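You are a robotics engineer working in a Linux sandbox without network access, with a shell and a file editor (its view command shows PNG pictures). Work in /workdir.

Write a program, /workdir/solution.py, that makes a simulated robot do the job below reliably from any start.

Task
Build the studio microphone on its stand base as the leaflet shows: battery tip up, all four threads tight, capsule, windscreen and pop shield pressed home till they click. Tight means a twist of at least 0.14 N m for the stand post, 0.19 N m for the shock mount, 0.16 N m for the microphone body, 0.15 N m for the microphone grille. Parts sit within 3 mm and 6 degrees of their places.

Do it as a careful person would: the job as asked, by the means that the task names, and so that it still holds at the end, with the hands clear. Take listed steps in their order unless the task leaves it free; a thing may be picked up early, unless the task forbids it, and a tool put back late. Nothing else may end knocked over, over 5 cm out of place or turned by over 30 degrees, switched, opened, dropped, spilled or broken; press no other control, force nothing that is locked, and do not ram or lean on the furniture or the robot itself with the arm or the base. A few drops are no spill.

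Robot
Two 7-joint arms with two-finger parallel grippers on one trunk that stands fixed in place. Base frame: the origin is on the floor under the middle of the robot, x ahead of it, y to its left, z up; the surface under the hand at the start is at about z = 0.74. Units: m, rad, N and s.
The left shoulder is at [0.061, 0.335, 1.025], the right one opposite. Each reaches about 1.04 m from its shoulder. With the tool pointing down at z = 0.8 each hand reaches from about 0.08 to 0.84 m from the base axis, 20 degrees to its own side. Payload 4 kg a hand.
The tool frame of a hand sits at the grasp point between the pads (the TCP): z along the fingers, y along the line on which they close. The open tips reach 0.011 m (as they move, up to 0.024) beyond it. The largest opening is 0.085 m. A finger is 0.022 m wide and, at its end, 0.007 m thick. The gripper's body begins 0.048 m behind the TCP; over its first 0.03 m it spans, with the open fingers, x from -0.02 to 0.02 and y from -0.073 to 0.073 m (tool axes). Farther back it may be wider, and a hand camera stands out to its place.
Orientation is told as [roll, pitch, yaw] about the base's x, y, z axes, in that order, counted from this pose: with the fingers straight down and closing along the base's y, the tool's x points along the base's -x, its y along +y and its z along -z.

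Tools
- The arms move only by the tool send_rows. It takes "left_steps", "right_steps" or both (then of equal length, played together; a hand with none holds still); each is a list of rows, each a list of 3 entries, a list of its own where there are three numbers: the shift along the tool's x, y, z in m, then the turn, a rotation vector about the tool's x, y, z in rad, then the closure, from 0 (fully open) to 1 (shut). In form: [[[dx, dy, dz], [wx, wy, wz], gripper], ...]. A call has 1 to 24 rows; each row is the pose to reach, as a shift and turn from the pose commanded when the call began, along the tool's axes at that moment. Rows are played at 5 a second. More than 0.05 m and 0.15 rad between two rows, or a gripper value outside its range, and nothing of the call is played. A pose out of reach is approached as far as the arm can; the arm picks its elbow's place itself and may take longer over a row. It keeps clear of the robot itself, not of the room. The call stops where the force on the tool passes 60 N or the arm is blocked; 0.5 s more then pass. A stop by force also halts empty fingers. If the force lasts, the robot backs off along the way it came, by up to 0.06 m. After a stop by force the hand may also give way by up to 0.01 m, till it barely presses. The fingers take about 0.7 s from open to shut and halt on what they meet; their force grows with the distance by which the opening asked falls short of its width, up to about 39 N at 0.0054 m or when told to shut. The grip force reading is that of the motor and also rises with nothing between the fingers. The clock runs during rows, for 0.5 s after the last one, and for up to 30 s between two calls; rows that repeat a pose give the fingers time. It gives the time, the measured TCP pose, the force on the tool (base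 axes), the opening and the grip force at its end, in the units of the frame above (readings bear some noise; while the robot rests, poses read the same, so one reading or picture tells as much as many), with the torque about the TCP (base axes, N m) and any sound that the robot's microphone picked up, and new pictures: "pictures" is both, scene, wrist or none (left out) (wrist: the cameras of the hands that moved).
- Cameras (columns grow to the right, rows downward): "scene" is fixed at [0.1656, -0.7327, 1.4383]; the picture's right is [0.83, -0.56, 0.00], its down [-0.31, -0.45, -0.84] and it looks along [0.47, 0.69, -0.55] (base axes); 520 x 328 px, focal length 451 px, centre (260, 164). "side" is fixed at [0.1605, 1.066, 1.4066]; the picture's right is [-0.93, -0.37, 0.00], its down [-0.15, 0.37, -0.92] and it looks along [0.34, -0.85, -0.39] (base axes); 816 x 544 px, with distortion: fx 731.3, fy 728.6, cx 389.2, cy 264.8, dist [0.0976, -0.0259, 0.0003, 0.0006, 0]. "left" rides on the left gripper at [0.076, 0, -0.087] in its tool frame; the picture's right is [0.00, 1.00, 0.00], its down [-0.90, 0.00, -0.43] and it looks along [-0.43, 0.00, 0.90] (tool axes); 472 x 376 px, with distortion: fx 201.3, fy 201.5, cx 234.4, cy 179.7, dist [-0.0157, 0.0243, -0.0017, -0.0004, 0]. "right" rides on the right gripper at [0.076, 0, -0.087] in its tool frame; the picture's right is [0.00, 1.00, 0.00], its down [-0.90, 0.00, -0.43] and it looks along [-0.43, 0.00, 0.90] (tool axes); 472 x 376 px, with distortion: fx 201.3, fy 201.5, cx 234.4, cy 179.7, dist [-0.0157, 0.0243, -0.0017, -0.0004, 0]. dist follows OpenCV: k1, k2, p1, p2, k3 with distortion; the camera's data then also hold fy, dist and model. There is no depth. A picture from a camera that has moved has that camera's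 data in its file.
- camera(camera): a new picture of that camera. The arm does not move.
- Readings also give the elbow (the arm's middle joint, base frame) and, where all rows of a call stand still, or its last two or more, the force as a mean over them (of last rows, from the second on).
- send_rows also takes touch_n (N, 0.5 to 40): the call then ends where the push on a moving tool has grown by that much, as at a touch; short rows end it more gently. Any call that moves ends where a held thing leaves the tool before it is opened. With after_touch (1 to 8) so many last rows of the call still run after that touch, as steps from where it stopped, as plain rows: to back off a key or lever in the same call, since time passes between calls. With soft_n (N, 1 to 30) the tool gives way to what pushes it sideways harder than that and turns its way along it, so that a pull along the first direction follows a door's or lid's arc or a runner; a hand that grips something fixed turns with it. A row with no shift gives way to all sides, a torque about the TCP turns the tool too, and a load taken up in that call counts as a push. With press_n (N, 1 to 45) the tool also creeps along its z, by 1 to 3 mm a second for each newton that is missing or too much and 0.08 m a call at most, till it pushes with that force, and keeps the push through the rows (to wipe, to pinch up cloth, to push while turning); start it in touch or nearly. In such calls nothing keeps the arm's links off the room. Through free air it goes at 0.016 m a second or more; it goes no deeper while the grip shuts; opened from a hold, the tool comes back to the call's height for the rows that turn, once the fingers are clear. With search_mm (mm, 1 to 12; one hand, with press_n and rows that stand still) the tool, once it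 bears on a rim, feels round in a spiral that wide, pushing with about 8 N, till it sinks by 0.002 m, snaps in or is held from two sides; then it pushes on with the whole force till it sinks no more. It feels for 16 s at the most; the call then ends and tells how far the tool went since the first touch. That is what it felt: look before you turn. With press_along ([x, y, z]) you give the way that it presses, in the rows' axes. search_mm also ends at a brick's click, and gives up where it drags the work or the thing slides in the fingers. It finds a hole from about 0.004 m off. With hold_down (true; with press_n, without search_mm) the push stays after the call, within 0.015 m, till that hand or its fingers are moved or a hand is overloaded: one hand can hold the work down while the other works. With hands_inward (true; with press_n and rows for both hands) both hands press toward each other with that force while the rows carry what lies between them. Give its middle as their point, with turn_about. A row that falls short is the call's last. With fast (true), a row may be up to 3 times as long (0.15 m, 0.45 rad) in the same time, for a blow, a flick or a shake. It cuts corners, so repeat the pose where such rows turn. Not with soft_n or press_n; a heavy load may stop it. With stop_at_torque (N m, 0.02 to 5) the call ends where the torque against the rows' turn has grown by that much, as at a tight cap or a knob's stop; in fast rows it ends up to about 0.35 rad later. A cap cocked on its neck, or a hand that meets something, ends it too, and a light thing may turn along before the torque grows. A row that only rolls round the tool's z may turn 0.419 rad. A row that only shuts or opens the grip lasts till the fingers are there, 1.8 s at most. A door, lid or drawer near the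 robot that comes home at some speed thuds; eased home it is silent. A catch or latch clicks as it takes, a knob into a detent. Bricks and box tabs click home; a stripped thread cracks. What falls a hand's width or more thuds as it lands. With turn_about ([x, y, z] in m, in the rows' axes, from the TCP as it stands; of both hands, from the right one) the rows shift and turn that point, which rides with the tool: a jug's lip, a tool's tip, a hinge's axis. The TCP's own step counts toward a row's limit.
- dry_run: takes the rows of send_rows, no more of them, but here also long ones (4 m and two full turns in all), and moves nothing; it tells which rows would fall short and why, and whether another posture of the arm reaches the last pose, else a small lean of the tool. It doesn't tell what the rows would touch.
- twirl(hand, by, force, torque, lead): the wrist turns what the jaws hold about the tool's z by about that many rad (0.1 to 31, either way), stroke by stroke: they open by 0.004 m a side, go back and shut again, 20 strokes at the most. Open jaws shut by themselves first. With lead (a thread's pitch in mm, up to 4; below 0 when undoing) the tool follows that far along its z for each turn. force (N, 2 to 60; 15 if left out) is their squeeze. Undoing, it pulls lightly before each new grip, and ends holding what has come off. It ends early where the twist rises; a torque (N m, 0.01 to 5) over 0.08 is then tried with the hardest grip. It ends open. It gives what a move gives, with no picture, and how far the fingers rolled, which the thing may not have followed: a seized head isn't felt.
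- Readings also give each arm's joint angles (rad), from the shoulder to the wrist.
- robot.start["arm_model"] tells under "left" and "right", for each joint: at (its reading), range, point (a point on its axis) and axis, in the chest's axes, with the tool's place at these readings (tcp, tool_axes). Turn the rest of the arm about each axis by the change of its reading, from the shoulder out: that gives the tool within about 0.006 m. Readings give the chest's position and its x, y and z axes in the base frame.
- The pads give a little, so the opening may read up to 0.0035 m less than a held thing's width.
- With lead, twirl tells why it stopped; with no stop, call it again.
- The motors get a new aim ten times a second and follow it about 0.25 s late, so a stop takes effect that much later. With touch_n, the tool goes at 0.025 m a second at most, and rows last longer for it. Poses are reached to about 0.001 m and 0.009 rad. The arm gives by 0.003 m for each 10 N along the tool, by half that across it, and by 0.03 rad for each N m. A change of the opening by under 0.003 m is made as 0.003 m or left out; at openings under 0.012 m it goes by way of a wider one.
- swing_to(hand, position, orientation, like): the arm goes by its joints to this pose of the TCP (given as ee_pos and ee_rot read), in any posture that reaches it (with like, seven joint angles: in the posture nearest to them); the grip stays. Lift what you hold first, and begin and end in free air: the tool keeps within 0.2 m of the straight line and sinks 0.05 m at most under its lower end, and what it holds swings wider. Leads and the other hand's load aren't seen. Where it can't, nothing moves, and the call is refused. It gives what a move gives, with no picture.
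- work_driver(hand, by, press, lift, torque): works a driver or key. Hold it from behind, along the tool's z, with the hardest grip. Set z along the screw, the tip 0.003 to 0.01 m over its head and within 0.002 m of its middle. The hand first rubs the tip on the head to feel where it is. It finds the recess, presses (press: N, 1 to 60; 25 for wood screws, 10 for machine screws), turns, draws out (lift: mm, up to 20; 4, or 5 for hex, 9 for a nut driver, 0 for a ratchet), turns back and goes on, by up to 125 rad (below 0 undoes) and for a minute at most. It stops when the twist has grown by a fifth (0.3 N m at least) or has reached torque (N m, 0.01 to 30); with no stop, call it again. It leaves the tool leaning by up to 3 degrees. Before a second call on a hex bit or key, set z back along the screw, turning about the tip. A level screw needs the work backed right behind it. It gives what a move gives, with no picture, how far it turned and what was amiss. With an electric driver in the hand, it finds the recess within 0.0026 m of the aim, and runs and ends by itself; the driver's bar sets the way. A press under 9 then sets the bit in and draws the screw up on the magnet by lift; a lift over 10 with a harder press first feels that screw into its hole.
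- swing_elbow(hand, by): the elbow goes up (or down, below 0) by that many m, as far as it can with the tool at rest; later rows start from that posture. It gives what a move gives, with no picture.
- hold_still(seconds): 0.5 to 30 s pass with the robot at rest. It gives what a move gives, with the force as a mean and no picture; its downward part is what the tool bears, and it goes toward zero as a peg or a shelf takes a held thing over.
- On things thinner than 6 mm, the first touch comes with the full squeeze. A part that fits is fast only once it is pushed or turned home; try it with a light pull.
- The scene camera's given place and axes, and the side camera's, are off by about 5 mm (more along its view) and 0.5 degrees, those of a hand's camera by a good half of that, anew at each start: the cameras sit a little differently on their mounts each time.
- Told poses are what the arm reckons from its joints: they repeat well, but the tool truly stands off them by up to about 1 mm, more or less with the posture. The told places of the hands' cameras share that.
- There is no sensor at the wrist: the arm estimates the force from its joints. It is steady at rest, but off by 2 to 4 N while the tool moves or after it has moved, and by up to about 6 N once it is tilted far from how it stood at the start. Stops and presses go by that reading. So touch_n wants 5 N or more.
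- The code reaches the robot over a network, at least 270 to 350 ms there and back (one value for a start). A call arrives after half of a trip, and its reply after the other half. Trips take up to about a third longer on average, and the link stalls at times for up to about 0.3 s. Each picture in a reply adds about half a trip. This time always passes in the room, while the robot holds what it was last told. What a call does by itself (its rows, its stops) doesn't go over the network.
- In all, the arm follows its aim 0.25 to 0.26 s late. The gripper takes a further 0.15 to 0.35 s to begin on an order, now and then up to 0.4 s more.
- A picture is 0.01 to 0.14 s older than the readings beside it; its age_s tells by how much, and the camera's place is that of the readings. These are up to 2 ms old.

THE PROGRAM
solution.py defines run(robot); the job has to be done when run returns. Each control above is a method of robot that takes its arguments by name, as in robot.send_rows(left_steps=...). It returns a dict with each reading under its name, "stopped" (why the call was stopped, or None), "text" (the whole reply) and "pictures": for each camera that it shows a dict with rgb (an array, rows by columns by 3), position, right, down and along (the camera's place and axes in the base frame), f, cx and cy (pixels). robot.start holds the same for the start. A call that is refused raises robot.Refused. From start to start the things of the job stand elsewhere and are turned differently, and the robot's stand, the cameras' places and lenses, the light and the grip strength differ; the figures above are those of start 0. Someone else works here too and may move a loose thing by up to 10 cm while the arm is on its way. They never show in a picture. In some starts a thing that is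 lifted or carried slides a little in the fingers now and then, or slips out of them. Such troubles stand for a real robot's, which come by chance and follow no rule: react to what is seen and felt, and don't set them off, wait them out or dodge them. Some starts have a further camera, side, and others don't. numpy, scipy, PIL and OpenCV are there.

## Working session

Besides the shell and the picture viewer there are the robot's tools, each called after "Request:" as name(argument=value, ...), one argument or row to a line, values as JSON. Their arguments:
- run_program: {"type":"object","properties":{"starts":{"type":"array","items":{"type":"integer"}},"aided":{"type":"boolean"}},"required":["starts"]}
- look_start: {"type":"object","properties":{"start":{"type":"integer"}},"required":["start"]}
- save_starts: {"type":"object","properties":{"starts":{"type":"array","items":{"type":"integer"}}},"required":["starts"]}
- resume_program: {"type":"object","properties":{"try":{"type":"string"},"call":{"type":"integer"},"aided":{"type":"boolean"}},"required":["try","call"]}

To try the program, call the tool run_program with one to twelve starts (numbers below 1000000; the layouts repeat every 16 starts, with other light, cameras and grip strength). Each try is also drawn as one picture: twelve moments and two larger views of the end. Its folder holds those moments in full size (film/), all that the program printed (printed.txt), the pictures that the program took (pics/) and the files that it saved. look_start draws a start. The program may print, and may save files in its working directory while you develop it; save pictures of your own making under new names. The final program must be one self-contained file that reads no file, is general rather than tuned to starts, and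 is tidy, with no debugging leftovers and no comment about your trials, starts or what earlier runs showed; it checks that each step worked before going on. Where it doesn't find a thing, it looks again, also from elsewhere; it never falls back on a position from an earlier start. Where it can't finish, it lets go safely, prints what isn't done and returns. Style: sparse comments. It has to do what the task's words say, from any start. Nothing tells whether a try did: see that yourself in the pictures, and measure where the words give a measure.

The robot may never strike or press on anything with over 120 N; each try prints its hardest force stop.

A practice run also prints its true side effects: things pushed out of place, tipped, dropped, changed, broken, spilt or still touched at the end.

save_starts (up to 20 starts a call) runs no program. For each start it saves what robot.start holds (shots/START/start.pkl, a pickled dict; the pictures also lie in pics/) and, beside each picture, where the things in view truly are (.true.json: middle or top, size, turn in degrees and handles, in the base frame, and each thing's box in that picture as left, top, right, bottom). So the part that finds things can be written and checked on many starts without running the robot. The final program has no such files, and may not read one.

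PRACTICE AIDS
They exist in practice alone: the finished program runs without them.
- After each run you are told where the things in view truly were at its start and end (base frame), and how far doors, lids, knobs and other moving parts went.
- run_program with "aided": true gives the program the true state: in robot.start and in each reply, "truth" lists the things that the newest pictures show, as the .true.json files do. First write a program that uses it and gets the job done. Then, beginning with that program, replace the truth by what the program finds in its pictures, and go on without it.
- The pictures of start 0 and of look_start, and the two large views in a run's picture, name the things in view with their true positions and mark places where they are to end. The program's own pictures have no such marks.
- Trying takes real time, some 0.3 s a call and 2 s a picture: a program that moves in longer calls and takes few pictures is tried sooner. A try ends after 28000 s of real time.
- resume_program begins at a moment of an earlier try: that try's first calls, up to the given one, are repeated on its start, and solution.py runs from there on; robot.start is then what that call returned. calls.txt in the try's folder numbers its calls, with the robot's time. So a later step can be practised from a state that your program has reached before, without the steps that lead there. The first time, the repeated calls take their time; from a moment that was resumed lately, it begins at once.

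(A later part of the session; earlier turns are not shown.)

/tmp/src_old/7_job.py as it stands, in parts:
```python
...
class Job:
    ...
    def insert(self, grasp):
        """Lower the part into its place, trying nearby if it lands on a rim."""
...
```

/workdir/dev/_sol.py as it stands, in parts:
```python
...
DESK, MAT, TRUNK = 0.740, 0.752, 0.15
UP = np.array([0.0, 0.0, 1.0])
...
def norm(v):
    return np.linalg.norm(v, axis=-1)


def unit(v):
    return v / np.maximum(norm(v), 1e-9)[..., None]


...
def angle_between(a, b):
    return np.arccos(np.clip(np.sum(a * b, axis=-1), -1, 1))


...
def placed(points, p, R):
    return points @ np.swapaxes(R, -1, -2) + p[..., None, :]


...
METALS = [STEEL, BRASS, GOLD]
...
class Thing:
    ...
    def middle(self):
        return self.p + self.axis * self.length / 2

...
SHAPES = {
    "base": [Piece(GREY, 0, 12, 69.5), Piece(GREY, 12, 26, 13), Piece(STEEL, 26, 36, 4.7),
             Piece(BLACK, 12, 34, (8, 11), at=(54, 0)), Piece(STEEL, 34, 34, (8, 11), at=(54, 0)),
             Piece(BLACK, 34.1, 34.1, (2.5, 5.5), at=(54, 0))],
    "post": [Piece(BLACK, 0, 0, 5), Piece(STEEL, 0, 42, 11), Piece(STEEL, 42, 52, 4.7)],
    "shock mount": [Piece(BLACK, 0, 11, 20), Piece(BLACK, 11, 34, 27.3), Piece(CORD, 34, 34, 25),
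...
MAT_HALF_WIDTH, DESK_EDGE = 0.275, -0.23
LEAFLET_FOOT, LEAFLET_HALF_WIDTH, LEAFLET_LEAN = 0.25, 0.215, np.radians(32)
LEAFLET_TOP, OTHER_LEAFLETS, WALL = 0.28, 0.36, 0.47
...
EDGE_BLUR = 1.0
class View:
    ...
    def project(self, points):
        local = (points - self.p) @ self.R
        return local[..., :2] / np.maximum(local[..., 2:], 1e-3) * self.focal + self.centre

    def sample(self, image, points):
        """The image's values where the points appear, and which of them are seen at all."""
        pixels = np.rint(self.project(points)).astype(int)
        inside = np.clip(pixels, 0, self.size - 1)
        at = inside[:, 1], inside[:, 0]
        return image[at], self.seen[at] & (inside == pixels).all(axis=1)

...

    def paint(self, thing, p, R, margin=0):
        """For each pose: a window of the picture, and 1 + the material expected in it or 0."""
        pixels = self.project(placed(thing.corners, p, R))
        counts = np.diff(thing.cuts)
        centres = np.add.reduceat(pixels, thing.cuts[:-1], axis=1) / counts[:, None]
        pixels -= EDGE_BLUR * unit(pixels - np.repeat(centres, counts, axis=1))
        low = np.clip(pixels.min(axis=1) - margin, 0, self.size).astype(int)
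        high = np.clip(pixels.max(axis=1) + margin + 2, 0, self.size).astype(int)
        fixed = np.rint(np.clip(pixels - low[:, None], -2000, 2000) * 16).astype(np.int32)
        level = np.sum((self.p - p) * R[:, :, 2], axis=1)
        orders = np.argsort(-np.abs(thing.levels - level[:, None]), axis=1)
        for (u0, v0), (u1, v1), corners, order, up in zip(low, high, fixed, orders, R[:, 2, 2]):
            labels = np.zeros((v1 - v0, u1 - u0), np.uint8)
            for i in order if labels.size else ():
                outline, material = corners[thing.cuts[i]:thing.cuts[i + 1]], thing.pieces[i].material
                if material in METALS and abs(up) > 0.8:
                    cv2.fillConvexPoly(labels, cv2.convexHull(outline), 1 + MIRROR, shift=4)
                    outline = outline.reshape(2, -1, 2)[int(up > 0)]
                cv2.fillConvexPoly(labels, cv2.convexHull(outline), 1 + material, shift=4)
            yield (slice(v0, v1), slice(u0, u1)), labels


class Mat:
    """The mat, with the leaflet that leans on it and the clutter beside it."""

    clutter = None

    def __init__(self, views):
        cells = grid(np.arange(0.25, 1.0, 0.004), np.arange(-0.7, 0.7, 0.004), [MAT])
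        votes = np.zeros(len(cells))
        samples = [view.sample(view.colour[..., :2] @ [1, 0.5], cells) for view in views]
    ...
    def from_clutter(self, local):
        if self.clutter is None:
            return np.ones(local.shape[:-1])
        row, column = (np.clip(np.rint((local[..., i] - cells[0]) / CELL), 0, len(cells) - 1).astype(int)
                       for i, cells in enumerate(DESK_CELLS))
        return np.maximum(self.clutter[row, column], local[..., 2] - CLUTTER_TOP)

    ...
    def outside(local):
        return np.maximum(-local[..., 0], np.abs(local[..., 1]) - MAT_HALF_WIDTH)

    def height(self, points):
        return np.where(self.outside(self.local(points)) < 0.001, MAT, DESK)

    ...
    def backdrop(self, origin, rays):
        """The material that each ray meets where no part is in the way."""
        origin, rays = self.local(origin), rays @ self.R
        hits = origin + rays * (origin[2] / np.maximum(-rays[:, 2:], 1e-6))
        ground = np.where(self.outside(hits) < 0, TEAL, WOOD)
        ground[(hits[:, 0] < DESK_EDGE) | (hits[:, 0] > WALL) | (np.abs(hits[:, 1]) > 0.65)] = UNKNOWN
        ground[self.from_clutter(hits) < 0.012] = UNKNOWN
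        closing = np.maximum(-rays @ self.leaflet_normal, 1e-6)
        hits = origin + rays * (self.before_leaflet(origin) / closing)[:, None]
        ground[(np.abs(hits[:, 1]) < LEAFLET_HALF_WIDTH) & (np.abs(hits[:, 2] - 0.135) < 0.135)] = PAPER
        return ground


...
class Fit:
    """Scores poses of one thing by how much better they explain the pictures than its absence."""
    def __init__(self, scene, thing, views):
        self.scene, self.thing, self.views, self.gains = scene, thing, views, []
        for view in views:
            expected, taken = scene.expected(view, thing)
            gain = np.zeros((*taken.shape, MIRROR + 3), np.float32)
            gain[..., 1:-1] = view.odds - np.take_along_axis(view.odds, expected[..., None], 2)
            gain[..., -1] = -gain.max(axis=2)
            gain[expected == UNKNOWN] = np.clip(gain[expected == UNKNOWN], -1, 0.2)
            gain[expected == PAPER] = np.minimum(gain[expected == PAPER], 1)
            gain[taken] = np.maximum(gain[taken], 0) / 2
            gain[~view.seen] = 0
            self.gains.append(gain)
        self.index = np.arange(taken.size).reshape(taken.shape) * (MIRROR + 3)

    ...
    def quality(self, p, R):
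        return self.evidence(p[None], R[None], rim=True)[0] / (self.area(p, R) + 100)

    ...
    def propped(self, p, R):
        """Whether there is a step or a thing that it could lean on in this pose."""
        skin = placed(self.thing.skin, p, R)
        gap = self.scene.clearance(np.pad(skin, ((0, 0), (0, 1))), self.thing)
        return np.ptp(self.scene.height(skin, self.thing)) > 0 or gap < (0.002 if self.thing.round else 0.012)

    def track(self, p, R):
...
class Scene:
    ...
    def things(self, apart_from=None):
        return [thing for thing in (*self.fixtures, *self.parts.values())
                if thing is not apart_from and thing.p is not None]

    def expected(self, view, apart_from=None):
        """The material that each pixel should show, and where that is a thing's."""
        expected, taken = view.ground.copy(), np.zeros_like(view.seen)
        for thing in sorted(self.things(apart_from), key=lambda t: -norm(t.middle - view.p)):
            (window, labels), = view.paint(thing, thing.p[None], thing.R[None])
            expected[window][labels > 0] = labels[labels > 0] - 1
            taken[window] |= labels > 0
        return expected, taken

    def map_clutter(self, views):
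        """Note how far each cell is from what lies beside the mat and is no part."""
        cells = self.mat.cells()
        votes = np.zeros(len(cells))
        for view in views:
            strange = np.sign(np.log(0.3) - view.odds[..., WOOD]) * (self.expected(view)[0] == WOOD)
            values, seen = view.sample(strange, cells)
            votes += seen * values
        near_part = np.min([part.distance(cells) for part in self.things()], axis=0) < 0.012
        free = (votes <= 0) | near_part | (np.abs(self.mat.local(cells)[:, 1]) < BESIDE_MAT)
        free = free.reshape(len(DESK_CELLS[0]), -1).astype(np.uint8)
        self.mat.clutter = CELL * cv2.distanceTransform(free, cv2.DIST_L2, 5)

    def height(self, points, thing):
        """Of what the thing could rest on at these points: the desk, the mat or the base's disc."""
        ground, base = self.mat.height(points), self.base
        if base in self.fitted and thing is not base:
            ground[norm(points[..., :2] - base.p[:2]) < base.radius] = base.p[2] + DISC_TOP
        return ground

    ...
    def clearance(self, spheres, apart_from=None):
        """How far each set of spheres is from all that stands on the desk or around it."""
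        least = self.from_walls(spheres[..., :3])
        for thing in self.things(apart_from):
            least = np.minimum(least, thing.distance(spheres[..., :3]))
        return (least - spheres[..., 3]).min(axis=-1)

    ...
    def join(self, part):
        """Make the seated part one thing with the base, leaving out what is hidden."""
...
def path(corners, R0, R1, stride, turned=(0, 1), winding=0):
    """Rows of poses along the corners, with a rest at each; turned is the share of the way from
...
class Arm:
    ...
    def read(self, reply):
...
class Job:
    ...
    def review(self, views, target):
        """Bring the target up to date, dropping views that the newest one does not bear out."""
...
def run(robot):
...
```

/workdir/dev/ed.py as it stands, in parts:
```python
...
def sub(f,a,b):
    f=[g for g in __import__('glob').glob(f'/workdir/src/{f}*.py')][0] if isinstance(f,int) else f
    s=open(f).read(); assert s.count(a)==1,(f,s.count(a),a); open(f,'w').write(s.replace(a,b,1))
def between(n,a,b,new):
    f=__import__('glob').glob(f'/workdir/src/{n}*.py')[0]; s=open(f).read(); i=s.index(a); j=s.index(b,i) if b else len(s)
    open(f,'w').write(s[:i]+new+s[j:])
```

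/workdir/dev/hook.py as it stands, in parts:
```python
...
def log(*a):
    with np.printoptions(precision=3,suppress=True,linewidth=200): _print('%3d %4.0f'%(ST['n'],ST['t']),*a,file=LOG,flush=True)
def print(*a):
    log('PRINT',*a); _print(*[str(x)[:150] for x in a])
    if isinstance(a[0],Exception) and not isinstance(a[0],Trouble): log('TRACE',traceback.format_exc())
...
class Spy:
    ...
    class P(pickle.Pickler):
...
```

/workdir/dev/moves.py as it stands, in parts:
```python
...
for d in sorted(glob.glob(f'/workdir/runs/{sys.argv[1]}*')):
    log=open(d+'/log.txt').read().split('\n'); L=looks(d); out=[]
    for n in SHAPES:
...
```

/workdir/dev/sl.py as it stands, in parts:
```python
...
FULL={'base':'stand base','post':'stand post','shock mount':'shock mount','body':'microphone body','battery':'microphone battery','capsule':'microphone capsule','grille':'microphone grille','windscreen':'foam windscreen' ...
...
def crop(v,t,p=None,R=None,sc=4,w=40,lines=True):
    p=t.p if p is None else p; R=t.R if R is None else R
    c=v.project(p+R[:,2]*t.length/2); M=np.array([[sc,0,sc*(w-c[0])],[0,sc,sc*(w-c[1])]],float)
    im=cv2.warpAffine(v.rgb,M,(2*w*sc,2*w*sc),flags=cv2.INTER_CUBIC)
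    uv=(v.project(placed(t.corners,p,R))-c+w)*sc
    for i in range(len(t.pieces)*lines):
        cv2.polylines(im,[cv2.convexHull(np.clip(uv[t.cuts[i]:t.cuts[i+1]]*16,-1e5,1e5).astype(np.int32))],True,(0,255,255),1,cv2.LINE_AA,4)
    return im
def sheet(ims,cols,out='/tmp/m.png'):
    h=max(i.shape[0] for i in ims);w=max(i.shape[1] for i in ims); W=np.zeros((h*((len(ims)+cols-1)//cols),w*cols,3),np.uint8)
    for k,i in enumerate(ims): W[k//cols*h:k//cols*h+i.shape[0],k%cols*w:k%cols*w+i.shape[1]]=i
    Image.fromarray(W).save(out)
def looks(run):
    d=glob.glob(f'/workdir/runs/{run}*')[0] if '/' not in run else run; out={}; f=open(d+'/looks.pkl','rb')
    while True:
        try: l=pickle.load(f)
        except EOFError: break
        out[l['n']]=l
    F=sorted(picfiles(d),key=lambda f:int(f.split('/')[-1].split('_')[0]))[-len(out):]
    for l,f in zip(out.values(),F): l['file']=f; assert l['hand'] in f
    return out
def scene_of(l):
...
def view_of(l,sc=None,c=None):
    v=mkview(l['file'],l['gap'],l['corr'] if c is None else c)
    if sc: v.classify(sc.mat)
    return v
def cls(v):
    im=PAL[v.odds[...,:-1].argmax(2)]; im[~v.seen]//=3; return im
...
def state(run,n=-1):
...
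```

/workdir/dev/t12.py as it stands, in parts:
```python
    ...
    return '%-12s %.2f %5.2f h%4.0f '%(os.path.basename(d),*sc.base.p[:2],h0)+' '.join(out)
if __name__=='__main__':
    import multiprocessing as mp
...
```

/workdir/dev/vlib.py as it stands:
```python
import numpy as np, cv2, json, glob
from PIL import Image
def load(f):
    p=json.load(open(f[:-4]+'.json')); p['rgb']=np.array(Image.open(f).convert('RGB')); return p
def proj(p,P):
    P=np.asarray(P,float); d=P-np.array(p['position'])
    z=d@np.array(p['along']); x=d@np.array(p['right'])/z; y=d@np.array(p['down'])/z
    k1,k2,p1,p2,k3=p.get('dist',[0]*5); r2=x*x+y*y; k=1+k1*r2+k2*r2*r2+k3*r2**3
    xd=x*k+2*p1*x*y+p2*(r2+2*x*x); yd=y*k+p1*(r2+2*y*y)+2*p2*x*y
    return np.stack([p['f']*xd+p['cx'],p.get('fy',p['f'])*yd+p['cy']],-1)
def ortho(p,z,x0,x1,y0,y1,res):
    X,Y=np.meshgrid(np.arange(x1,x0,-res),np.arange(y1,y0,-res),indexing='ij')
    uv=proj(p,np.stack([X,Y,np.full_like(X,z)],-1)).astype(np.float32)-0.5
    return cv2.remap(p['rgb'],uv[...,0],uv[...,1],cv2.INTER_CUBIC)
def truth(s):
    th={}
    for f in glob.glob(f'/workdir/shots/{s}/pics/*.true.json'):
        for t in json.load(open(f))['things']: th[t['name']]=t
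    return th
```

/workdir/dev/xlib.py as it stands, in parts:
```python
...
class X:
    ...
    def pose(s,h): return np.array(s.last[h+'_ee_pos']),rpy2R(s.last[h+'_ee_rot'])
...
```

View /tmp/m.png

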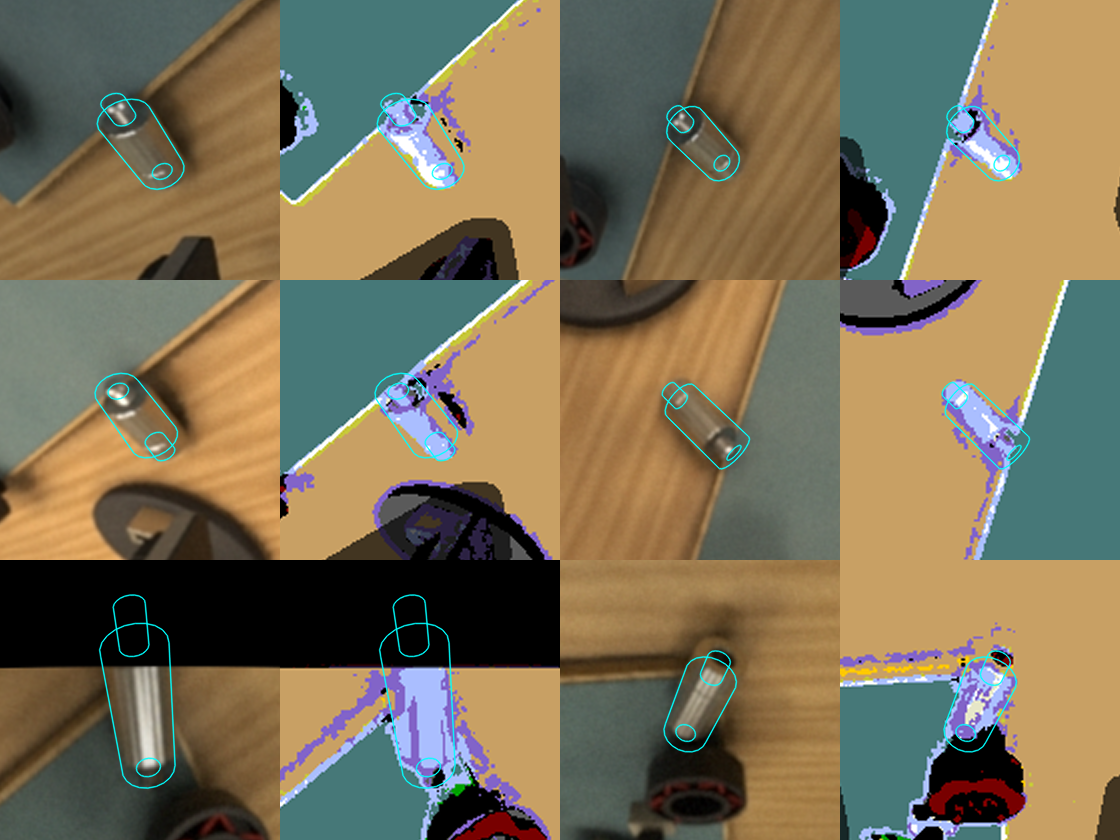

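```bash
cd /workdir; export OMP_NUM_THREADS=1 OPENBLAS_NUM_THREADS=1; cat > dev/bench.py <<'EOF'
"""re-run the near reviews of recorded runs: bench.py 'part,part' runs...; prints the bad ones"""
from sl import *
import os,re
EXTRA={('036_start111',133):(.539,.201,.758),('036_start111',136):(.539,.201,.758),('036_start105',80):(.443,-.146,.758),('036_start105',84):(.443,-.146,.758),('036_start105',86):(.443,-.146,.758),('036_start105',89):(.443,-.146,.758),
 ('036_start101',83):(.450,.295,.763),('036_start101',85):(.450,.295,.763),('036_start107',84):(.494,.153,.751),('036_start107',86):(.494,.153,.751),
 **{('036_start101',k):(.393,.185,.766) for k in (100,102,137,167,171)}}
def job(d):
    cv2.setNumThreads(1); out=[]; run=os.path.basename(d)
    if not os.path.exists(d+'/looks.pkl'): return out
    try: L=looks(d)
    except Exception: return out
    K=list(L); prev=None
    for line in open(d+'/log.txt'):
        m=re.match(r' *(\d+) +\d+ review (\d) (.*?) (at|LOST)',line)
        if not m: continue
        k,name=int(m[1]),m[3]
        if k not in L: continue
        two=prev and prev[1]==name and K.index(prev[0])==K.index(k)-1 and prev[2]=='at'; ks=[prev[0],k] if two else [k]; prev=k,name,m[4]
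        if name not in NAMES: continue
        l=L[k]; t=(l['truth'] or {}).get(FULL[name]); c=t['centre'] if t else EXTRA.get((run,k))
        if c is None: continue
        sc=scene_of(l); part=sc.parts[name]; vs=[view_of(L[j],sc) for j in ks]
        j=object.__new__(S.Job); j.scene=sc; j.review(vs,part)
        if part.p is None: out.append((name,run,k,len(ks),99,0,0,0)); continue
        m=part.p+part.axis*(.036 if name=='base' else part.length)/2; tilt=np.degrees(angle_between(part.axis,UP))
        out.append((name,run,k,len(ks),norm(m-c)*1e3,abs(tilt-t['tilt']) if t else 0,Fit(sc,part,vs).quality(part.p,part.R),tilt))
    return out
NAMES=list(SHAPES) if sys.argv[1]=='all' else sys.argv[1].split(',')
if __name__=='__main__':
    import multiprocessing as mp
    runs=[d for r in sys.argv[2:] for d in sorted(glob.glob(f'/workdir/runs/{r}*'))]
    with mp.Pool(2) as P: out=sum(P.map(job,runs,1),[])
    for n in NAMES:
        for v in (1,2):
            o=[x for x in out if x[0]==n and x[3]==v]
            if not o: continue
            a=np.array([x[4:] for x in o]); bad=[x for x in o if x[4]>5.5 or x[5]>12]
            print('%-11s %dv n=%d med %.1f p90 %.1f qmed %.1f bad %d:'%(n,v,len(o),np.median(a[:,0]),np.percentile(a[:,0],90),np.median(a[:,2]),len(bad)),' '.join('%s/%d:%.0f,%.0f'%(x[1].replace('_start','.')[1:],x[2],x[4],x[5]) for x in bad[:14]))
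EOF
time python3 dev/bench.py post 023 027 031 032 036
```

```text
post        1v n=47 med 2.1 p90 52.1 qmed 1.9 bad 12: 23.9/79:49,73 27.10/80:9,0 27.11/83:11,0 27.15/78:115,35 27.4/217:108,76 31.19/115:6,0 31.25/80:187,105 31.25/114:87,91 32.25/78:47,92 36.101/83:10,0 36.105/80:56,0 36.111/133:43,0
post        2v n=175 med 1.5 p90 25.1 qmed 1.8 bad 29: 23.2/138:9,0 23.9/81:171,106 23.9/83:125,78 23.9/85:25,36 23.9/106:221,175 23.9/112:129,34 23.9/114:136,19 23.9/117:129,143 23.9/119:128,8 23.9/121:128,180 27.11/86:36,90 27.11/89:7,0 27.11/91:7,0 27.15/81:19,37
real	1m19.157s
user	2m18.303s
sys	0m13.446s
```

```bash
cd /workdir; export OMP_NUM_THREADS=1 OPENBLAS_NUM_THREADS=1; cp -r src /tmp/src_036; (time python3 dev/bench.py all 027 031 036) > /tmp/bench0.txt 2>&1; cut -c1-260 /tmp/bench0.txt; cat dev/ed.py
```

```text
base        1v n=27 med 3.9 p90 5.7 qmed 3.6 bad 4: 27.14/23:6,0 27.15/21:6,0 27.18/22:7,0 27.4/20:6,2
base        2v n=29 med 2.8 p90 5.3 qmed 3.5 bad 2: 31.28/40:7,0 31.4/22:6,4
post        1v n=32 med 2.1 p90 84.2 qmed 1.9 bad 10: 27.10/80:9,0 27.11/83:11,0 27.15/78:115,35 27.4/217:108,76 31.19/115:6,0 31.25/80:187,105 31.25/114:87,91 36.101/83:10,0 36.105/80:56,0 36.111/133:43,0
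post        2v n=125 med 1.5 p90 9.9 qmed 1.8 bad 19: 27.11/86:36,90 27.11/89:7,0 27.11/91:7,0 27.15/81:19,37 27.15/83:117,93 27.15/101:169,37 27.18/116:132,2 27.4/221:10,13 27.4/224:9,10 31.25/82:191,45 31.25/85:279,35 31.25/89:369,41 31.25/91:99,0 31.25/117:
shock mount 1v n=26 med 2.1 p90 2.6 qmed 2.9 bad 0: 
shock mount 2v n=78 med 1.4 p90 2.5 qmed 2.8 bad 0: 
body        1v n=71 med 587.8 p90 614.7 qmed 2.1 bad 42: 27.4/406:568,90 27.4/450:599,90 27.4/474:602,90 27.4/498:605,90 27.4/522:607,90 27.4/548:596,90 27.4/576:585,90 27.4/645:555,90 27.4/673:555,90 27.4/726:606,90 27.4/766:591,90 27.4/823:611,90 27.4/848:60
body        2v n=163 med 2.6 p90 612.5 qmed 1.9 bad 72: 27.4/409:568,90 27.4/422:556,90 27.4/424:588,90 27.4/426:643,90 27.4/428:645,90 27.4/452:602,90 27.4/476:604,90 27.4/500:606,90 27.4/524:608,90 27.4/550:600,90 27.4/578:561,90 27.4/580:563,90 27.4/593:557
battery     1v n=23 med 1.2 p90 2.2 qmed 2.7 bad 0: 
battery     2v n=51 med 1.1 p90 2.0 qmed 2.8 bad 0: 
capsule     1v n=24 med 1.2 p90 2.6 qmed 2.8 bad 1: 27.11/296:6,3
capsule     2v n=88 med 1.5 p90 2.6 qmed 2.7 bad 0: 
grille      1v n=24 med 2.0 p90 5.9 qmed 2.5 bad 3: 31.17/490:8,1 31.20/404:6,1 31.4/385:9,1
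grille      2v n=81 med 1.6 p90 4.3 qmed 2.5 bad 4: 27.14/601:7,1 27.18/398:6,0 31.17/492:6,1 31.37/387:7,0
windscreen  1v n=24 med 2.0 p90 2.9 qmed 3.6 bad 0: 
windscreen  2v n=50 med 1.6 p90 3.0 qmed 3.6 bad 3: 27.18/438:9,59 27.18/455:3,90 27.6/439:9,90
pop shield  1v n=25 med 5.8 p90 8.0 qmed 1.5 bad 14: 27.0/491:8,3 27.10/554:7,3 27.11/467:9,3 27.13/481:9,3 27.13/563:8,3 27.15/471:6,3 27.18/510:6,3 27.6/480:6,2 31.28/524:6,3 31.29/517:8,3 31.30/548:8,2 31.34/506:6,3 31.37/485:7,3 31.39/485:7,3
pop shield  2v n=25 med 2.9 p90 5.5 qmed 1.4 bad 3: 27.0/493:7,4 27.12/626:6,3 31.34/508:7,3

real	5m33.147s
user	9m47.085s
sys	0m48.575s
import os; os.chdir('/workdir')
def sub(f,a,b):
    f=[g for g in __import__('glob').glob(f'/workdir/src/{f}*.py')][0] if isinstance(f,int) else f
    s=open(f).read(); assert s.count(a)==1,(f,s.count(a),a); open(f,'w').write(s.replace(a,b,1))
def between(n,a,b,new):
    f=__import__('glob').glob(f'/workdir/src/{n}*.py')[0]; s=open(f).read(); i=s.index(a); j=s.index(b,i) if b else len(s)
    open(f,'w').write(s[:i]+new+s[j:])
```

```bash
cd /workdir; export OMP_NUM_THREADS=1 OPENBLAS_NUM_THREADS=1; python3 - <<'EOF'
import sys; sys.path.insert(0,'dev')
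from ed import *
sub('dev/bench.py',"    K=list(L); prev=None\n","    K=list(L); prev=None\n    if run=='027_start4': return out\n    try: clutter=state(run)[0].mat.clutter\n    except Exception: clutter=None\n")
sub('dev/bench.py',"sc=scene_of(l); part","sc=scene_of(l); sc.mat.clutter=clutter; part")
between(3,"    def paint(self, thing","class Mat:",'''    def shine(self, thing, p, R):
        """Round metal mirrors the ground, except along a stripe and on an end that mirror the
        room. Returns the stripe's corners, and whether there is a stripe and such an end."""
        axis = R[:, :, 2]
        ray = unit(p + axis * thing.length / 2 - self.p)
        along = np.sum(ray * axis, axis=1)
        dip = -along * axis[:, 2] / np.sqrt((1 - along ** 2) * (1 - axis[:, 2] ** 2) + 1e-6)
        share = np.sqrt(np.clip((1 - dip) / 2, 0, 1))
        radial, crest = thing.corners * [1, 1, 0], unit(R[:, 2:] * [1, 1, 0])
        corners = thing.corners + (1 - share)[:, None, None] * (norm(radial)[:, None] * crest - radial)
        return placed(corners, p, R), share > 0, ray[:, 2] > 2 * along * axis[:, 2]

    def paint(self, thing, p, R, margin=0):
        """For each pose: a window of the picture, and 1 + the material expected in it or 0."""
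        stripes, striped, bright_end = self.shine(thing, p, R)
        pixels = self.project(np.array([placed(thing.corners, p, R), stripes]))
        counts = np.diff(thing.cuts)
        centres = np.add.reduceat(pixels, thing.cuts[:-1], axis=2) / counts[:, None]
        pixels -= EDGE_BLUR * unit(pixels - np.repeat(centres, counts, axis=2))
        low = np.clip(pixels[0].min(axis=1) - margin, 0, self.size).astype(int)
        high = np.clip(pixels[0].max(axis=1) + margin + 2, 0, self.size).astype(int)
        fixed = np.rint(np.clip(pixels - low[:, None], -2000, 2000) * 16).astype(np.int32)
        below = np.sum((self.p - p) * R[:, :, 2], axis=1)[:, None] - thing.levels
        for k, ((u0, v0), (u1, v1)) in enumerate(zip(low, high)):
            labels = np.zeros((v1 - v0, u1 - u0), np.uint8)
            for i in np.argsort(-np.abs(below[k])) if labels.size else ():
                outline, stripe = fixed[:, k, thing.cuts[i]:thing.cuts[i + 1]]
                material = thing.pieces[i].material
                layers = [(outline, material)]
                if material in METALS:
                    end = outline.reshape(2, -1, 2)[int(below[k, i] > 0)]
                    layers = [(outline, MIRROR), *[(stripe, material)] * striped[k],
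                              (end, material if bright_end[k] else MIRROR)]
                for corners, label in layers:
                    cv2.fillConvexPoly(labels, cv2.convexHull(corners), 1 + label, shift=4)
            yield (slice(v0, v1), slice(u0, u1)), labels


''')
sub(3,"*[(stripe, material)] * striped[k]","*[(stripe, material)] * int(striped[k])")
EOF
time python3 dev/bench.py post 023 027 031 032 036 | cut -c1-330
```

```text
post        1v n=45 med 2.2 p90 5.3 qmed 1.9 bad 5: 23.9/79:6,17 27.15/78:6,3 31.25/80:7,1 31.25/114:88,95 36.101/83:7,0
post        2v n=165 med 1.6 p90 5.7 qmed 1.8 bad 18: 23.2/138:7,0 23.9/81:7,17 23.9/83:126,90 23.9/85:7,17 23.9/106:221,175 23.9/112:132,90 23.9/114:136,19 23.9/117:129,159 23.9/119:136,90 23.9/121:132,0 27.15/101:168,35 31.25/82:8,1 31.25/85:269,94 31.25/89:369,84
real	1m26.676s
user	2m26.220s
sys	0m12.909s
```

```bash
cd /workdir; export OMP_NUM_THREADS=1 OPENBLAS_NUM_THREADS=1; python3 - <<'EOF'
import sys; sys.path.insert(0,'dev')
from ed import *
sub('dev/bench.py',"        if part.p is None: out.append((name,run,k,len(ks),99,0,0,0)); continue\n","""        vis=vs[-1].sample(vs[-1].seen,np.array([c]))[1][0] and (np.array(c)-vs[-1].p)@vs[-1].R[:,2]>0
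        if not vis:
            if part.p is not None and norm(part.middle-c)>.03: out.append((name,run,k,0,norm(part.middle-c)*1e3,Fit(sc,part,vs).quality(part.p,part.R)*10,0,0))
            continue
        if part.p is None: out.append((name,run,k,len(ks),999,0,0,0)); continue
""")
sub('dev/bench.py',"for v in (1,2):","for v in (0,1,2):")
sub(3,"""        ground[self.from_clutter(hits) < 0.012] = UNKNOWN
""","""        on_desk = hits + rays * ((MAT - DESK) / np.maximum(-rays[:, 2:], 1e-6))
        edge = np.minimum(self.outside(hits), self.outside(on_desk)) < 0.003
        ground[(edge & (self.outside(hits) > -0.003)) | (self.from_clutter(hits) < 0.012)] = UNKNOWN
""")
EOF
time python3 dev/bench.py post 023 027 031 032 036 | cut -c1-330
```

```text
post        0v n=7 med 136.4 p90 267.7 qmed 0.0 bad 7: 23.9/83:267,8 23.9/112:132,6 23.9/114:137,8 23.9/117:129,7 23.9/119:136,8 23.9/121:128,4 31.25/85:269,6
post        1v n=45 med 2.1 p90 4.6 qmed 1.8 bad 4: 23.9/79:25,7 27.15/78:5,35 32.25/78:7,34 36.105/80:6,0
post        2v n=158 med 1.3 p90 3.0 qmed 1.8 bad 7: 23.2/138:7,0 23.9/106:221,175 27.15/101:168,35 31.25/89:368,85 31.25/91:999,0 31.39/113:3,180 36.101/167:178,0
real	1m20.904s
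user	2m18.541s
sys	0m11.414s
```

```bash
cd /workdir; export OMP_NUM_THREADS=1 OPENBLAS_NUM_THREADS=1; cat > dev/bshow.py <<'EOF'
"""bshow.py name run.start/k ...: crops at the truth and at the found pose"""
from sl import *
name=sys.argv[1]; ims=[]
exec(open('/workdir/dev/bench.py').read().split('def job')[0].split('import os,re')[1])
for a in sys.argv[2:]:
    r,k=a.split('/'); run='0'+r.replace('.','_start'); k=int(k); L=looks('/workdir/runs/'+run); K=list(L); l=L[k]; sc=scene_of(l)
    try: sc.mat.clutter=state(run)[0].mat.clutter
    except Exception: pass
    part=sc.parts[name]; vs=[view_of(L[j],sc) for j in (K[K.index(k)-1],k)]; shown=list(vs); prior=part.p
    t=(l['truth'] or {}).get(FULL[name]); c=np.array(t['centre'] if t else EXTRA[run,k])
    j=object.__new__(S.Job); j.scene=sc; j.review(vs,part)
    print(a,'prior',prior,'true',c,t and t['tilt'],'found',part.p is not None and (part.middle.round(3),round(np.degrees(angle_between(part.axis,UP))),round(Fit(sc,part,vs).quality(part.p,part.R),2)),len(vs))
    for v in shown:
        im=outline(v,[part] if part.p is not None else []); u=v.project(c[None])[0].astype(int); cv2.circle(im,tuple(np.clip(u,-999,999).tolist()),25,(255,0,255),1); ims.append(im[:290])
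sheet(ims,4)
EOF
python3 dev/bshow.py post 23.9/106 27.15/101 31.25/89 31.25/91 31.39/113 36.101/167
```

```text
23.9/106 prior [ 0.51803181 -0.14058631  0.752     ] true [ 0.519 -0.14   0.778] 0 found (array([0.585, 0.071, 0.778]), 175, np.float64(0.77)) 1
27.15/101 prior [0.60818237 0.11100902 0.752     ] true [0.608 0.111 0.778] 0 found (array([ 0.673, -0.044,  0.78 ]), 35, np.float64(0.81)) 2
31.25/89 prior [0.58904357 0.07343638 0.75876472] true [ 0.444 -0.146  0.758] 73 found (array([0.734, 0.081, 0.778]), 158, np.float64(1.68)) 2
31.25/91 prior [0.7234912  0.08338402 0.75839441] true [ 0.444 -0.146  0.758] 73 found False 1
31.39/113 prior [ 0.62037503 -0.103134    0.752     ] true [ 0.62  -0.103  0.778] 0 found (array([ 0.618, -0.1  ,  0.778]), 180, np.float64(0.85)) 2
36.101/167 prior [0.5596573  0.15026975 0.79642342] true [0.393 0.185 0.766] None found (array([0.563, 0.135, 0.778]), 180, np.float64(0.5)) 1
```

View /tmp/m.png

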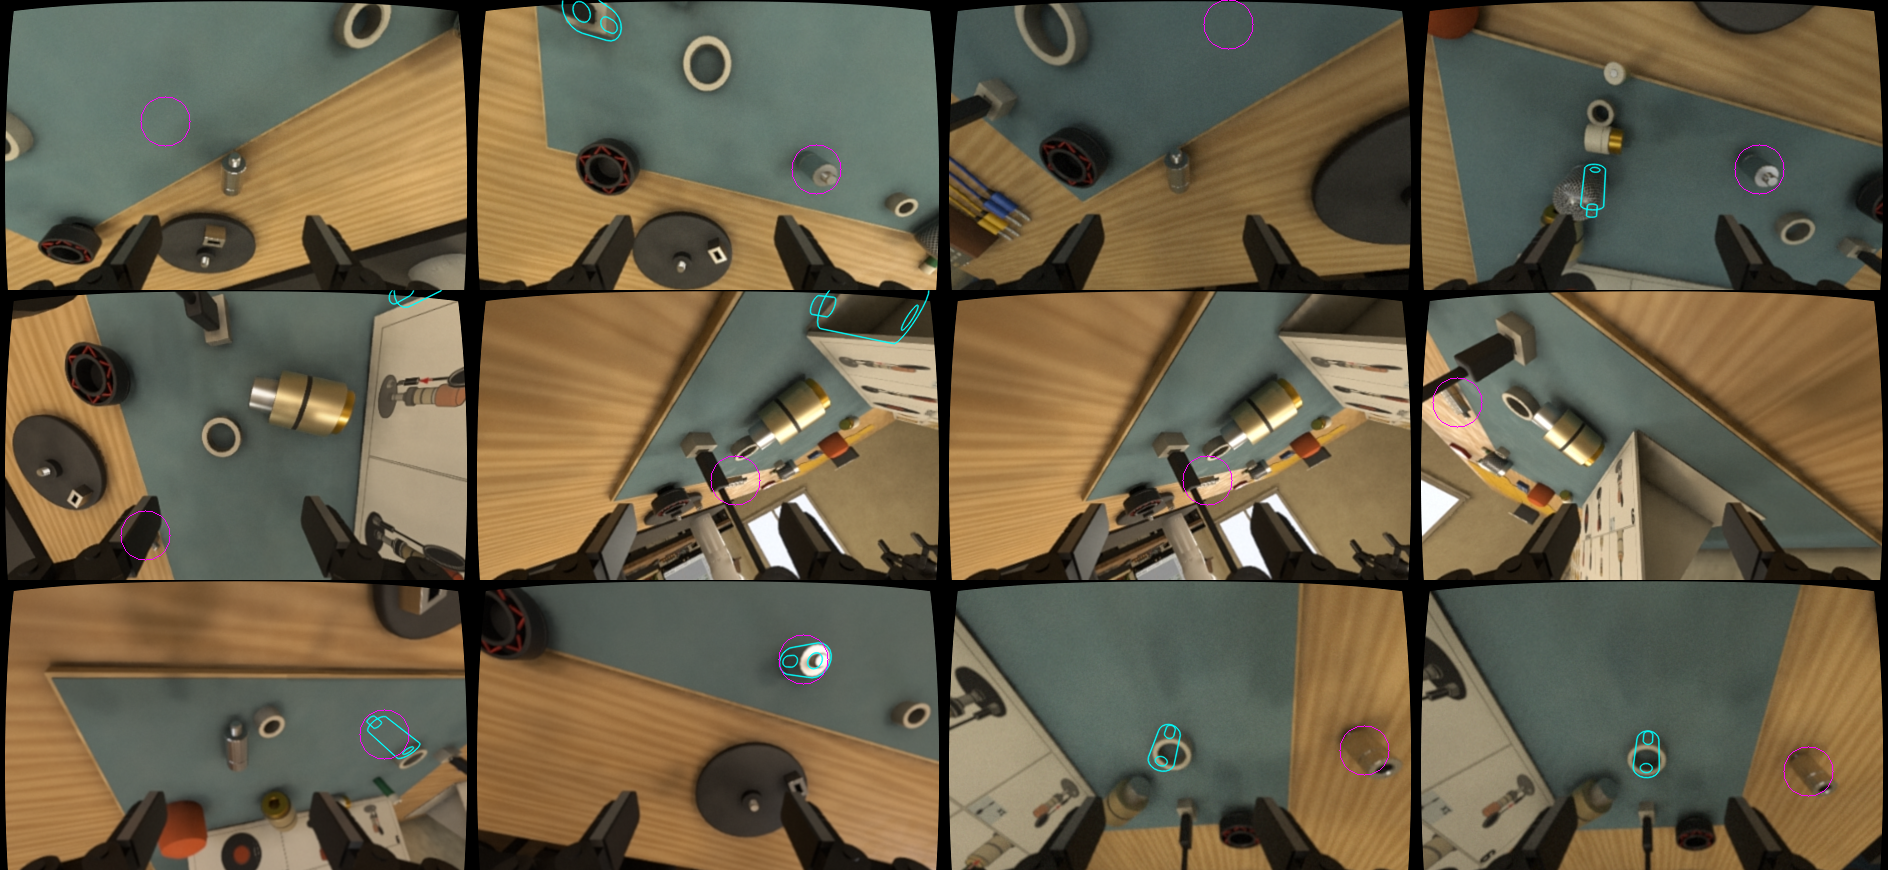

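```bash
cd /workdir; export OMP_NUM_THREADS=1 OPENBLAS_NUM_THREADS=1; python3 - <<'EOF'
import sys; sys.path.insert(0,'dev')
from ed import *
sub('dev/bench.py',"        if not m: continue\n","        if ' pick ' in line: prev=None\n        if not m: continue\n")
sub(4,'''        skin = placed(self.thing.skin, p, R)
        gap = self.scene.clearance(np.pad(skin, ((0, 0), (0, 1))), self.thing)
        return np.ptp(self.scene.height(skin, self.thing)) > 0 or gap < (0.002 if self.thing.round else 0.012)
''','''        thing, skin = self.thing, placed(self.thing.skin, p, R)
        if thing.round and thing.length > 3.5 * thing.radius and abs(R[2, 2]) > 0.7:
            return False
        gap = self.scene.clearance(np.pad(skin, ((0, 0), (0, 1))), thing)
        return np.ptp(self.scene.height(skin, thing)) > 0 or gap < (0.002 if thing.round else 0.012)
''')
sub(4,'"""Whether there is a step or a thing that it could lean on in this pose."""','"""Whether there is a step or a thing that it could lean on; a slender part stands or falls."""')
EOF
time python3 dev/bench.py post 023 027 031 032 036 | cut -c1-330
python3 - <<'EOF'
import sys; sys.path.insert(0,'dev')
from ed import *
sub(4,'''            gain[taken] = np.maximum(gain[taken], 0) / 2
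''','''            gain[taken] = np.maximum(gain[taken], 0) / 2
            gain[fixed] = np.maximum(gain[fixed], 0) / 3
''')
sub(4,'''            expected, taken = scene.expected(view, thing)
''','''            expected, taken = scene.expected(view, scene.things(thing))
            fixtures = [fixture for fixture in scene.fixtures if fixture is not thing]
            fixed = cv2.dilate(np.uint8(scene.expected(view, fixtures)[1]), np.ones((7, 7))) > 0
''')
sub(4,"def expected(self, view, apart_from=None):","def expected(self, view, things):")
sub(4,"sorted(self.things(apart_from), key=","sorted(things, key=")
sub(4,"(self.expected(view)[0] == WOOD)","(self.expected(view, self.things())[0] == WOOD)")
EOF
time python3 dev/bench.py post 023 027 031 032 036 | cut -c1-330
```

```text
post        0v n=6 med 132.4 p90 204.4 qmed 0.0 bad 6: 23.9/112:132,6 23.9/114:132,7 23.9/117:130,7 23.9/119:136,8 23.9/121:128,4 31.25/85:272,4
post        1v n=96 med 1.5 p90 3.4 qmed 1.8 bad 5: 23.9/79:25,7 23.9/106:224,180 27.15/78:5,35 32.25/78:7,34 36.105/80:6,0
post        2v n=107 med 1.4 p90 2.9 qmed 1.8 bad 3: 31.25/89:373,107 31.25/91:371,107 36.101/167:178,0
post        0v n=2 med 430.2 p90 462.4 qmed 0.0 bad 2: 23.9/112:470,5 23.9/121:390,6
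post        1v n=96 med 1.5 p90 3.4 qmed 1.8 bad 4: 23.9/79:25,7 27.15/78:5,35 32.25/78:7,34 36.105/80:6,0
post        2v n=107 med 1.5 p90 2.8 qmed 1.8 bad 3: 31.25/89:373,107 31.25/91:371,107 36.101/167:43,0
real	1m19.564s
user	2m11.004s
sys	0m11.432s

real	1m7.841s
user	1m53.950s
sys	0m8.894s
```

```bash
cd /workdir; export OMP_NUM_THREADS=1 OPENBLAS_NUM_THREADS=1; python3 - <<'EOF'
import sys; sys.path.insert(0,'dev')
from ed import *
sub(3,'''        ground[(hits[:, 0] < DESK_EDGE) | (hits[:, 0] > WALL) | (np.abs(hits[:, 1]) > 0.65)] = UNKNOWN
''','''        back = np.where(np.abs(hits[:, 1]) < LEAFLET_HALF_WIDTH, LEAFLET_FOOT, WALL)
        ground[(hits[:, 0] < DESK_EDGE) | (hits[:, 0] > back) | (np.abs(hits[:, 1]) > 0.65)] = UNKNOWN
''')
EOF
git -C /workdir status >/dev/null 2>&1; mkdir -p /tmp/old && cp -r src /tmp/src_new; (time python3 dev/bench.py all 027 031 036) > /tmp/bench1.txt 2>&1; cut -c1-200 /tmp/bench1.txt
```

```text
base        1v n=27 med 3.7 p90 5.7 qmed 3.5 bad 4: 27.0/22:6,2 27.15/21:6,0 27.18/22:7,0 31.28/40:7,0
base        2v n=27 med 2.7 p90 5.1 qmed 3.5 bad 1: 31.4/22:6,4
post        1v n=66 med 1.5 p90 3.1 qmed 1.8 bad 2: 27.15/78:5,35 36.105/80:6,0
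post        2v n=78 med 1.5 p90 2.8 qmed 1.8 bad 3: 31.25/89:999,0 31.25/91:999,0 36.101/167:43,0
shock mount 1v n=50 med 1.7 p90 2.7 qmed 2.7 bad 0: 
shock mount 2v n=50 med 1.4 p90 2.2 qmed 2.8 bad 0: 
body        1v n=58 med 1.7 p90 3.3 qmed 2.7 bad 0: 
body        2v n=59 med 1.6 p90 2.7 qmed 2.7 bad 0: 
battery     1v n=37 med 1.2 p90 2.1 qmed 2.7 bad 0: 
battery     2v n=37 med 1.1 p90 1.9 qmed 2.8 bad 0: 
capsule     1v n=55 med 1.5 p90 2.6 qmed 2.5 bad 0: 
capsule     2v n=57 med 1.4 p90 2.6 qmed 2.5 bad 2: 31.4/345:6,90 31.4/347:8,90
grille      1v n=49 med 1.8 p90 5.3 qmed 2.6 bad 5: 27.14/599:8,1 31.17/490:8,1 31.20/404:6,1 31.37/387:7,0 31.4/385:10,1
grille      2v n=56 med 1.6 p90 4.7 qmed 2.5 bad 3: 27.14/601:7,1 31.17/492:6,1 31.34/390:6,1
windscreen  1v n=36 med 2.1 p90 3.1 qmed 3.4 bad 1: 27.18/455:3,90
windscreen  2v n=37 med 1.5 p90 2.5 qmed 3.5 bad 1: 27.18/438:9,60
pop shield  1v n=4 med 3.0 p90 4.8 qmed 1.0 bad 0: 
pop shield  2v n=25 med 2.5 p90 5.3 qmed 1.2 bad 3: 27.12/626:6,4 27.13/565:6,3 31.34/508:7,3

real	4m16.909s
user	7m20.534s
sys	0m37.872s
```

```bash
cd /workdir; export OMP_NUM_THREADS=1 OPENBLAS_NUM_THREADS=1; grep -n "capsule" runs/031_start4/log.txt | head -12 | cut -c1-140; cat > dev/bcrop.py <<'EOF'
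"""bcrop.py name:run.start/k ...: the two views, cropped, with the found pose and the class map"""
from sl import *
ims=[]
for a in sys.argv[1:]:
    name,a=a.split(':'); name=name.replace('_',' '); r,k=a.split('/'); run='0'+r.replace('.','_start'); k=int(k); L=looks('/workdir/runs/'+run); K=list(L); l=L[k]; sc=scene_of(l)
    try: sc.mat.clutter=state(run)[0].mat.clutter
    except Exception: pass
    part=sc.parts[name]; vs=[view_of(L[j],sc) for j in (K[K.index(k)-1],k)]; shown=list(vs); old=part.p,part.R
    t=(l['truth'] or {}).get(FULL[name])
    j=object.__new__(S.Job); j.scene=sc; j.review(vs,part)
    if part.p is None: part.p,part.R=old; print('LOST')
    print(name,a,t and (t['centre'],t['tilt']),'found',part.middle.round(3),round(np.degrees(angle_between(part.axis,UP))),round(Fit(sc,part,vs).quality(part.p,part.R),2),len(vs))
    for v in shown: ims.append(crop(v,part,sc=2,w=60)); v.rgb=cls(v); ims.append(crop(v,part,sc=2,w=60))
sheet(ims,4)
EOF
python3 dev/bcrop.py capsule:31.4/345 grille:31.17/492 grille:31.34/390 windscreen:27.18/438
```

```text
2:  0    0 survey for: ['base', 'post', 'shock mount', 'body', 'battery', 'capsule', 'grille', 'windscreen', 'pop shield']
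76:306 1097 == step capsule
78:316 1128 review 1 capsule at (542.7 -183.4 766.6) tilt 85 err (-0.3 -2.4 1.6) dtilt -5 q 2.9 
79:322 1150 review 2 capsule at (543.9 -181.3 765.2) tilt 90 err (0.9 -0.3 0.2) dtilt -0 q 2.9 
80:323 1154 pick capsule l S a62 lean 28 m12 w26
82:337 1189 set capsule (555.2 77.3 752.0)
83:341 1203 review 1 capsule at (555.9 77.3 769.0) tilt 0 err (0.9 -0.7 0.0) dtilt 0 q 2.7 
84:345 1215 review 1 capsule at (554.6 80.3 769.0) tilt 0 err (-0.4 2.3 0.0) dtilt 0 q 0.8 
85:347 1221 review 1 capsule at (553.9 80.7 769.0) tilt 0 err (-1.1 2.7 0.0) dtilt 0 q 0.4 
86:349 1226 review 2 capsule at (553.8 80.5 769.0) tilt 0 err (-1.2 2.5 0.0) dtilt 0 q 0.7 
87:350 1231 pick capsule r F a0 lean 0 m12 w26
capsule 31.4/345 ([0.555, 0.078, 0.769], 0) found [0.557 0.074 0.765] 90 0.74 1
grille 31.17/492 ([0.611, -0.135, 0.774], 91) found [ 0.608 -0.13   0.773] 90 2.55 2
grille 31.34/390 ([0.676, -0.126, 0.774], 91) found [ 0.68  -0.13   0.773] 90 2.35 2
windscreen 27.18/438 ([0.556, -0.292, 0.776], 20) found [ 0.555 -0.284  0.78 ] 80 2.79 2
```

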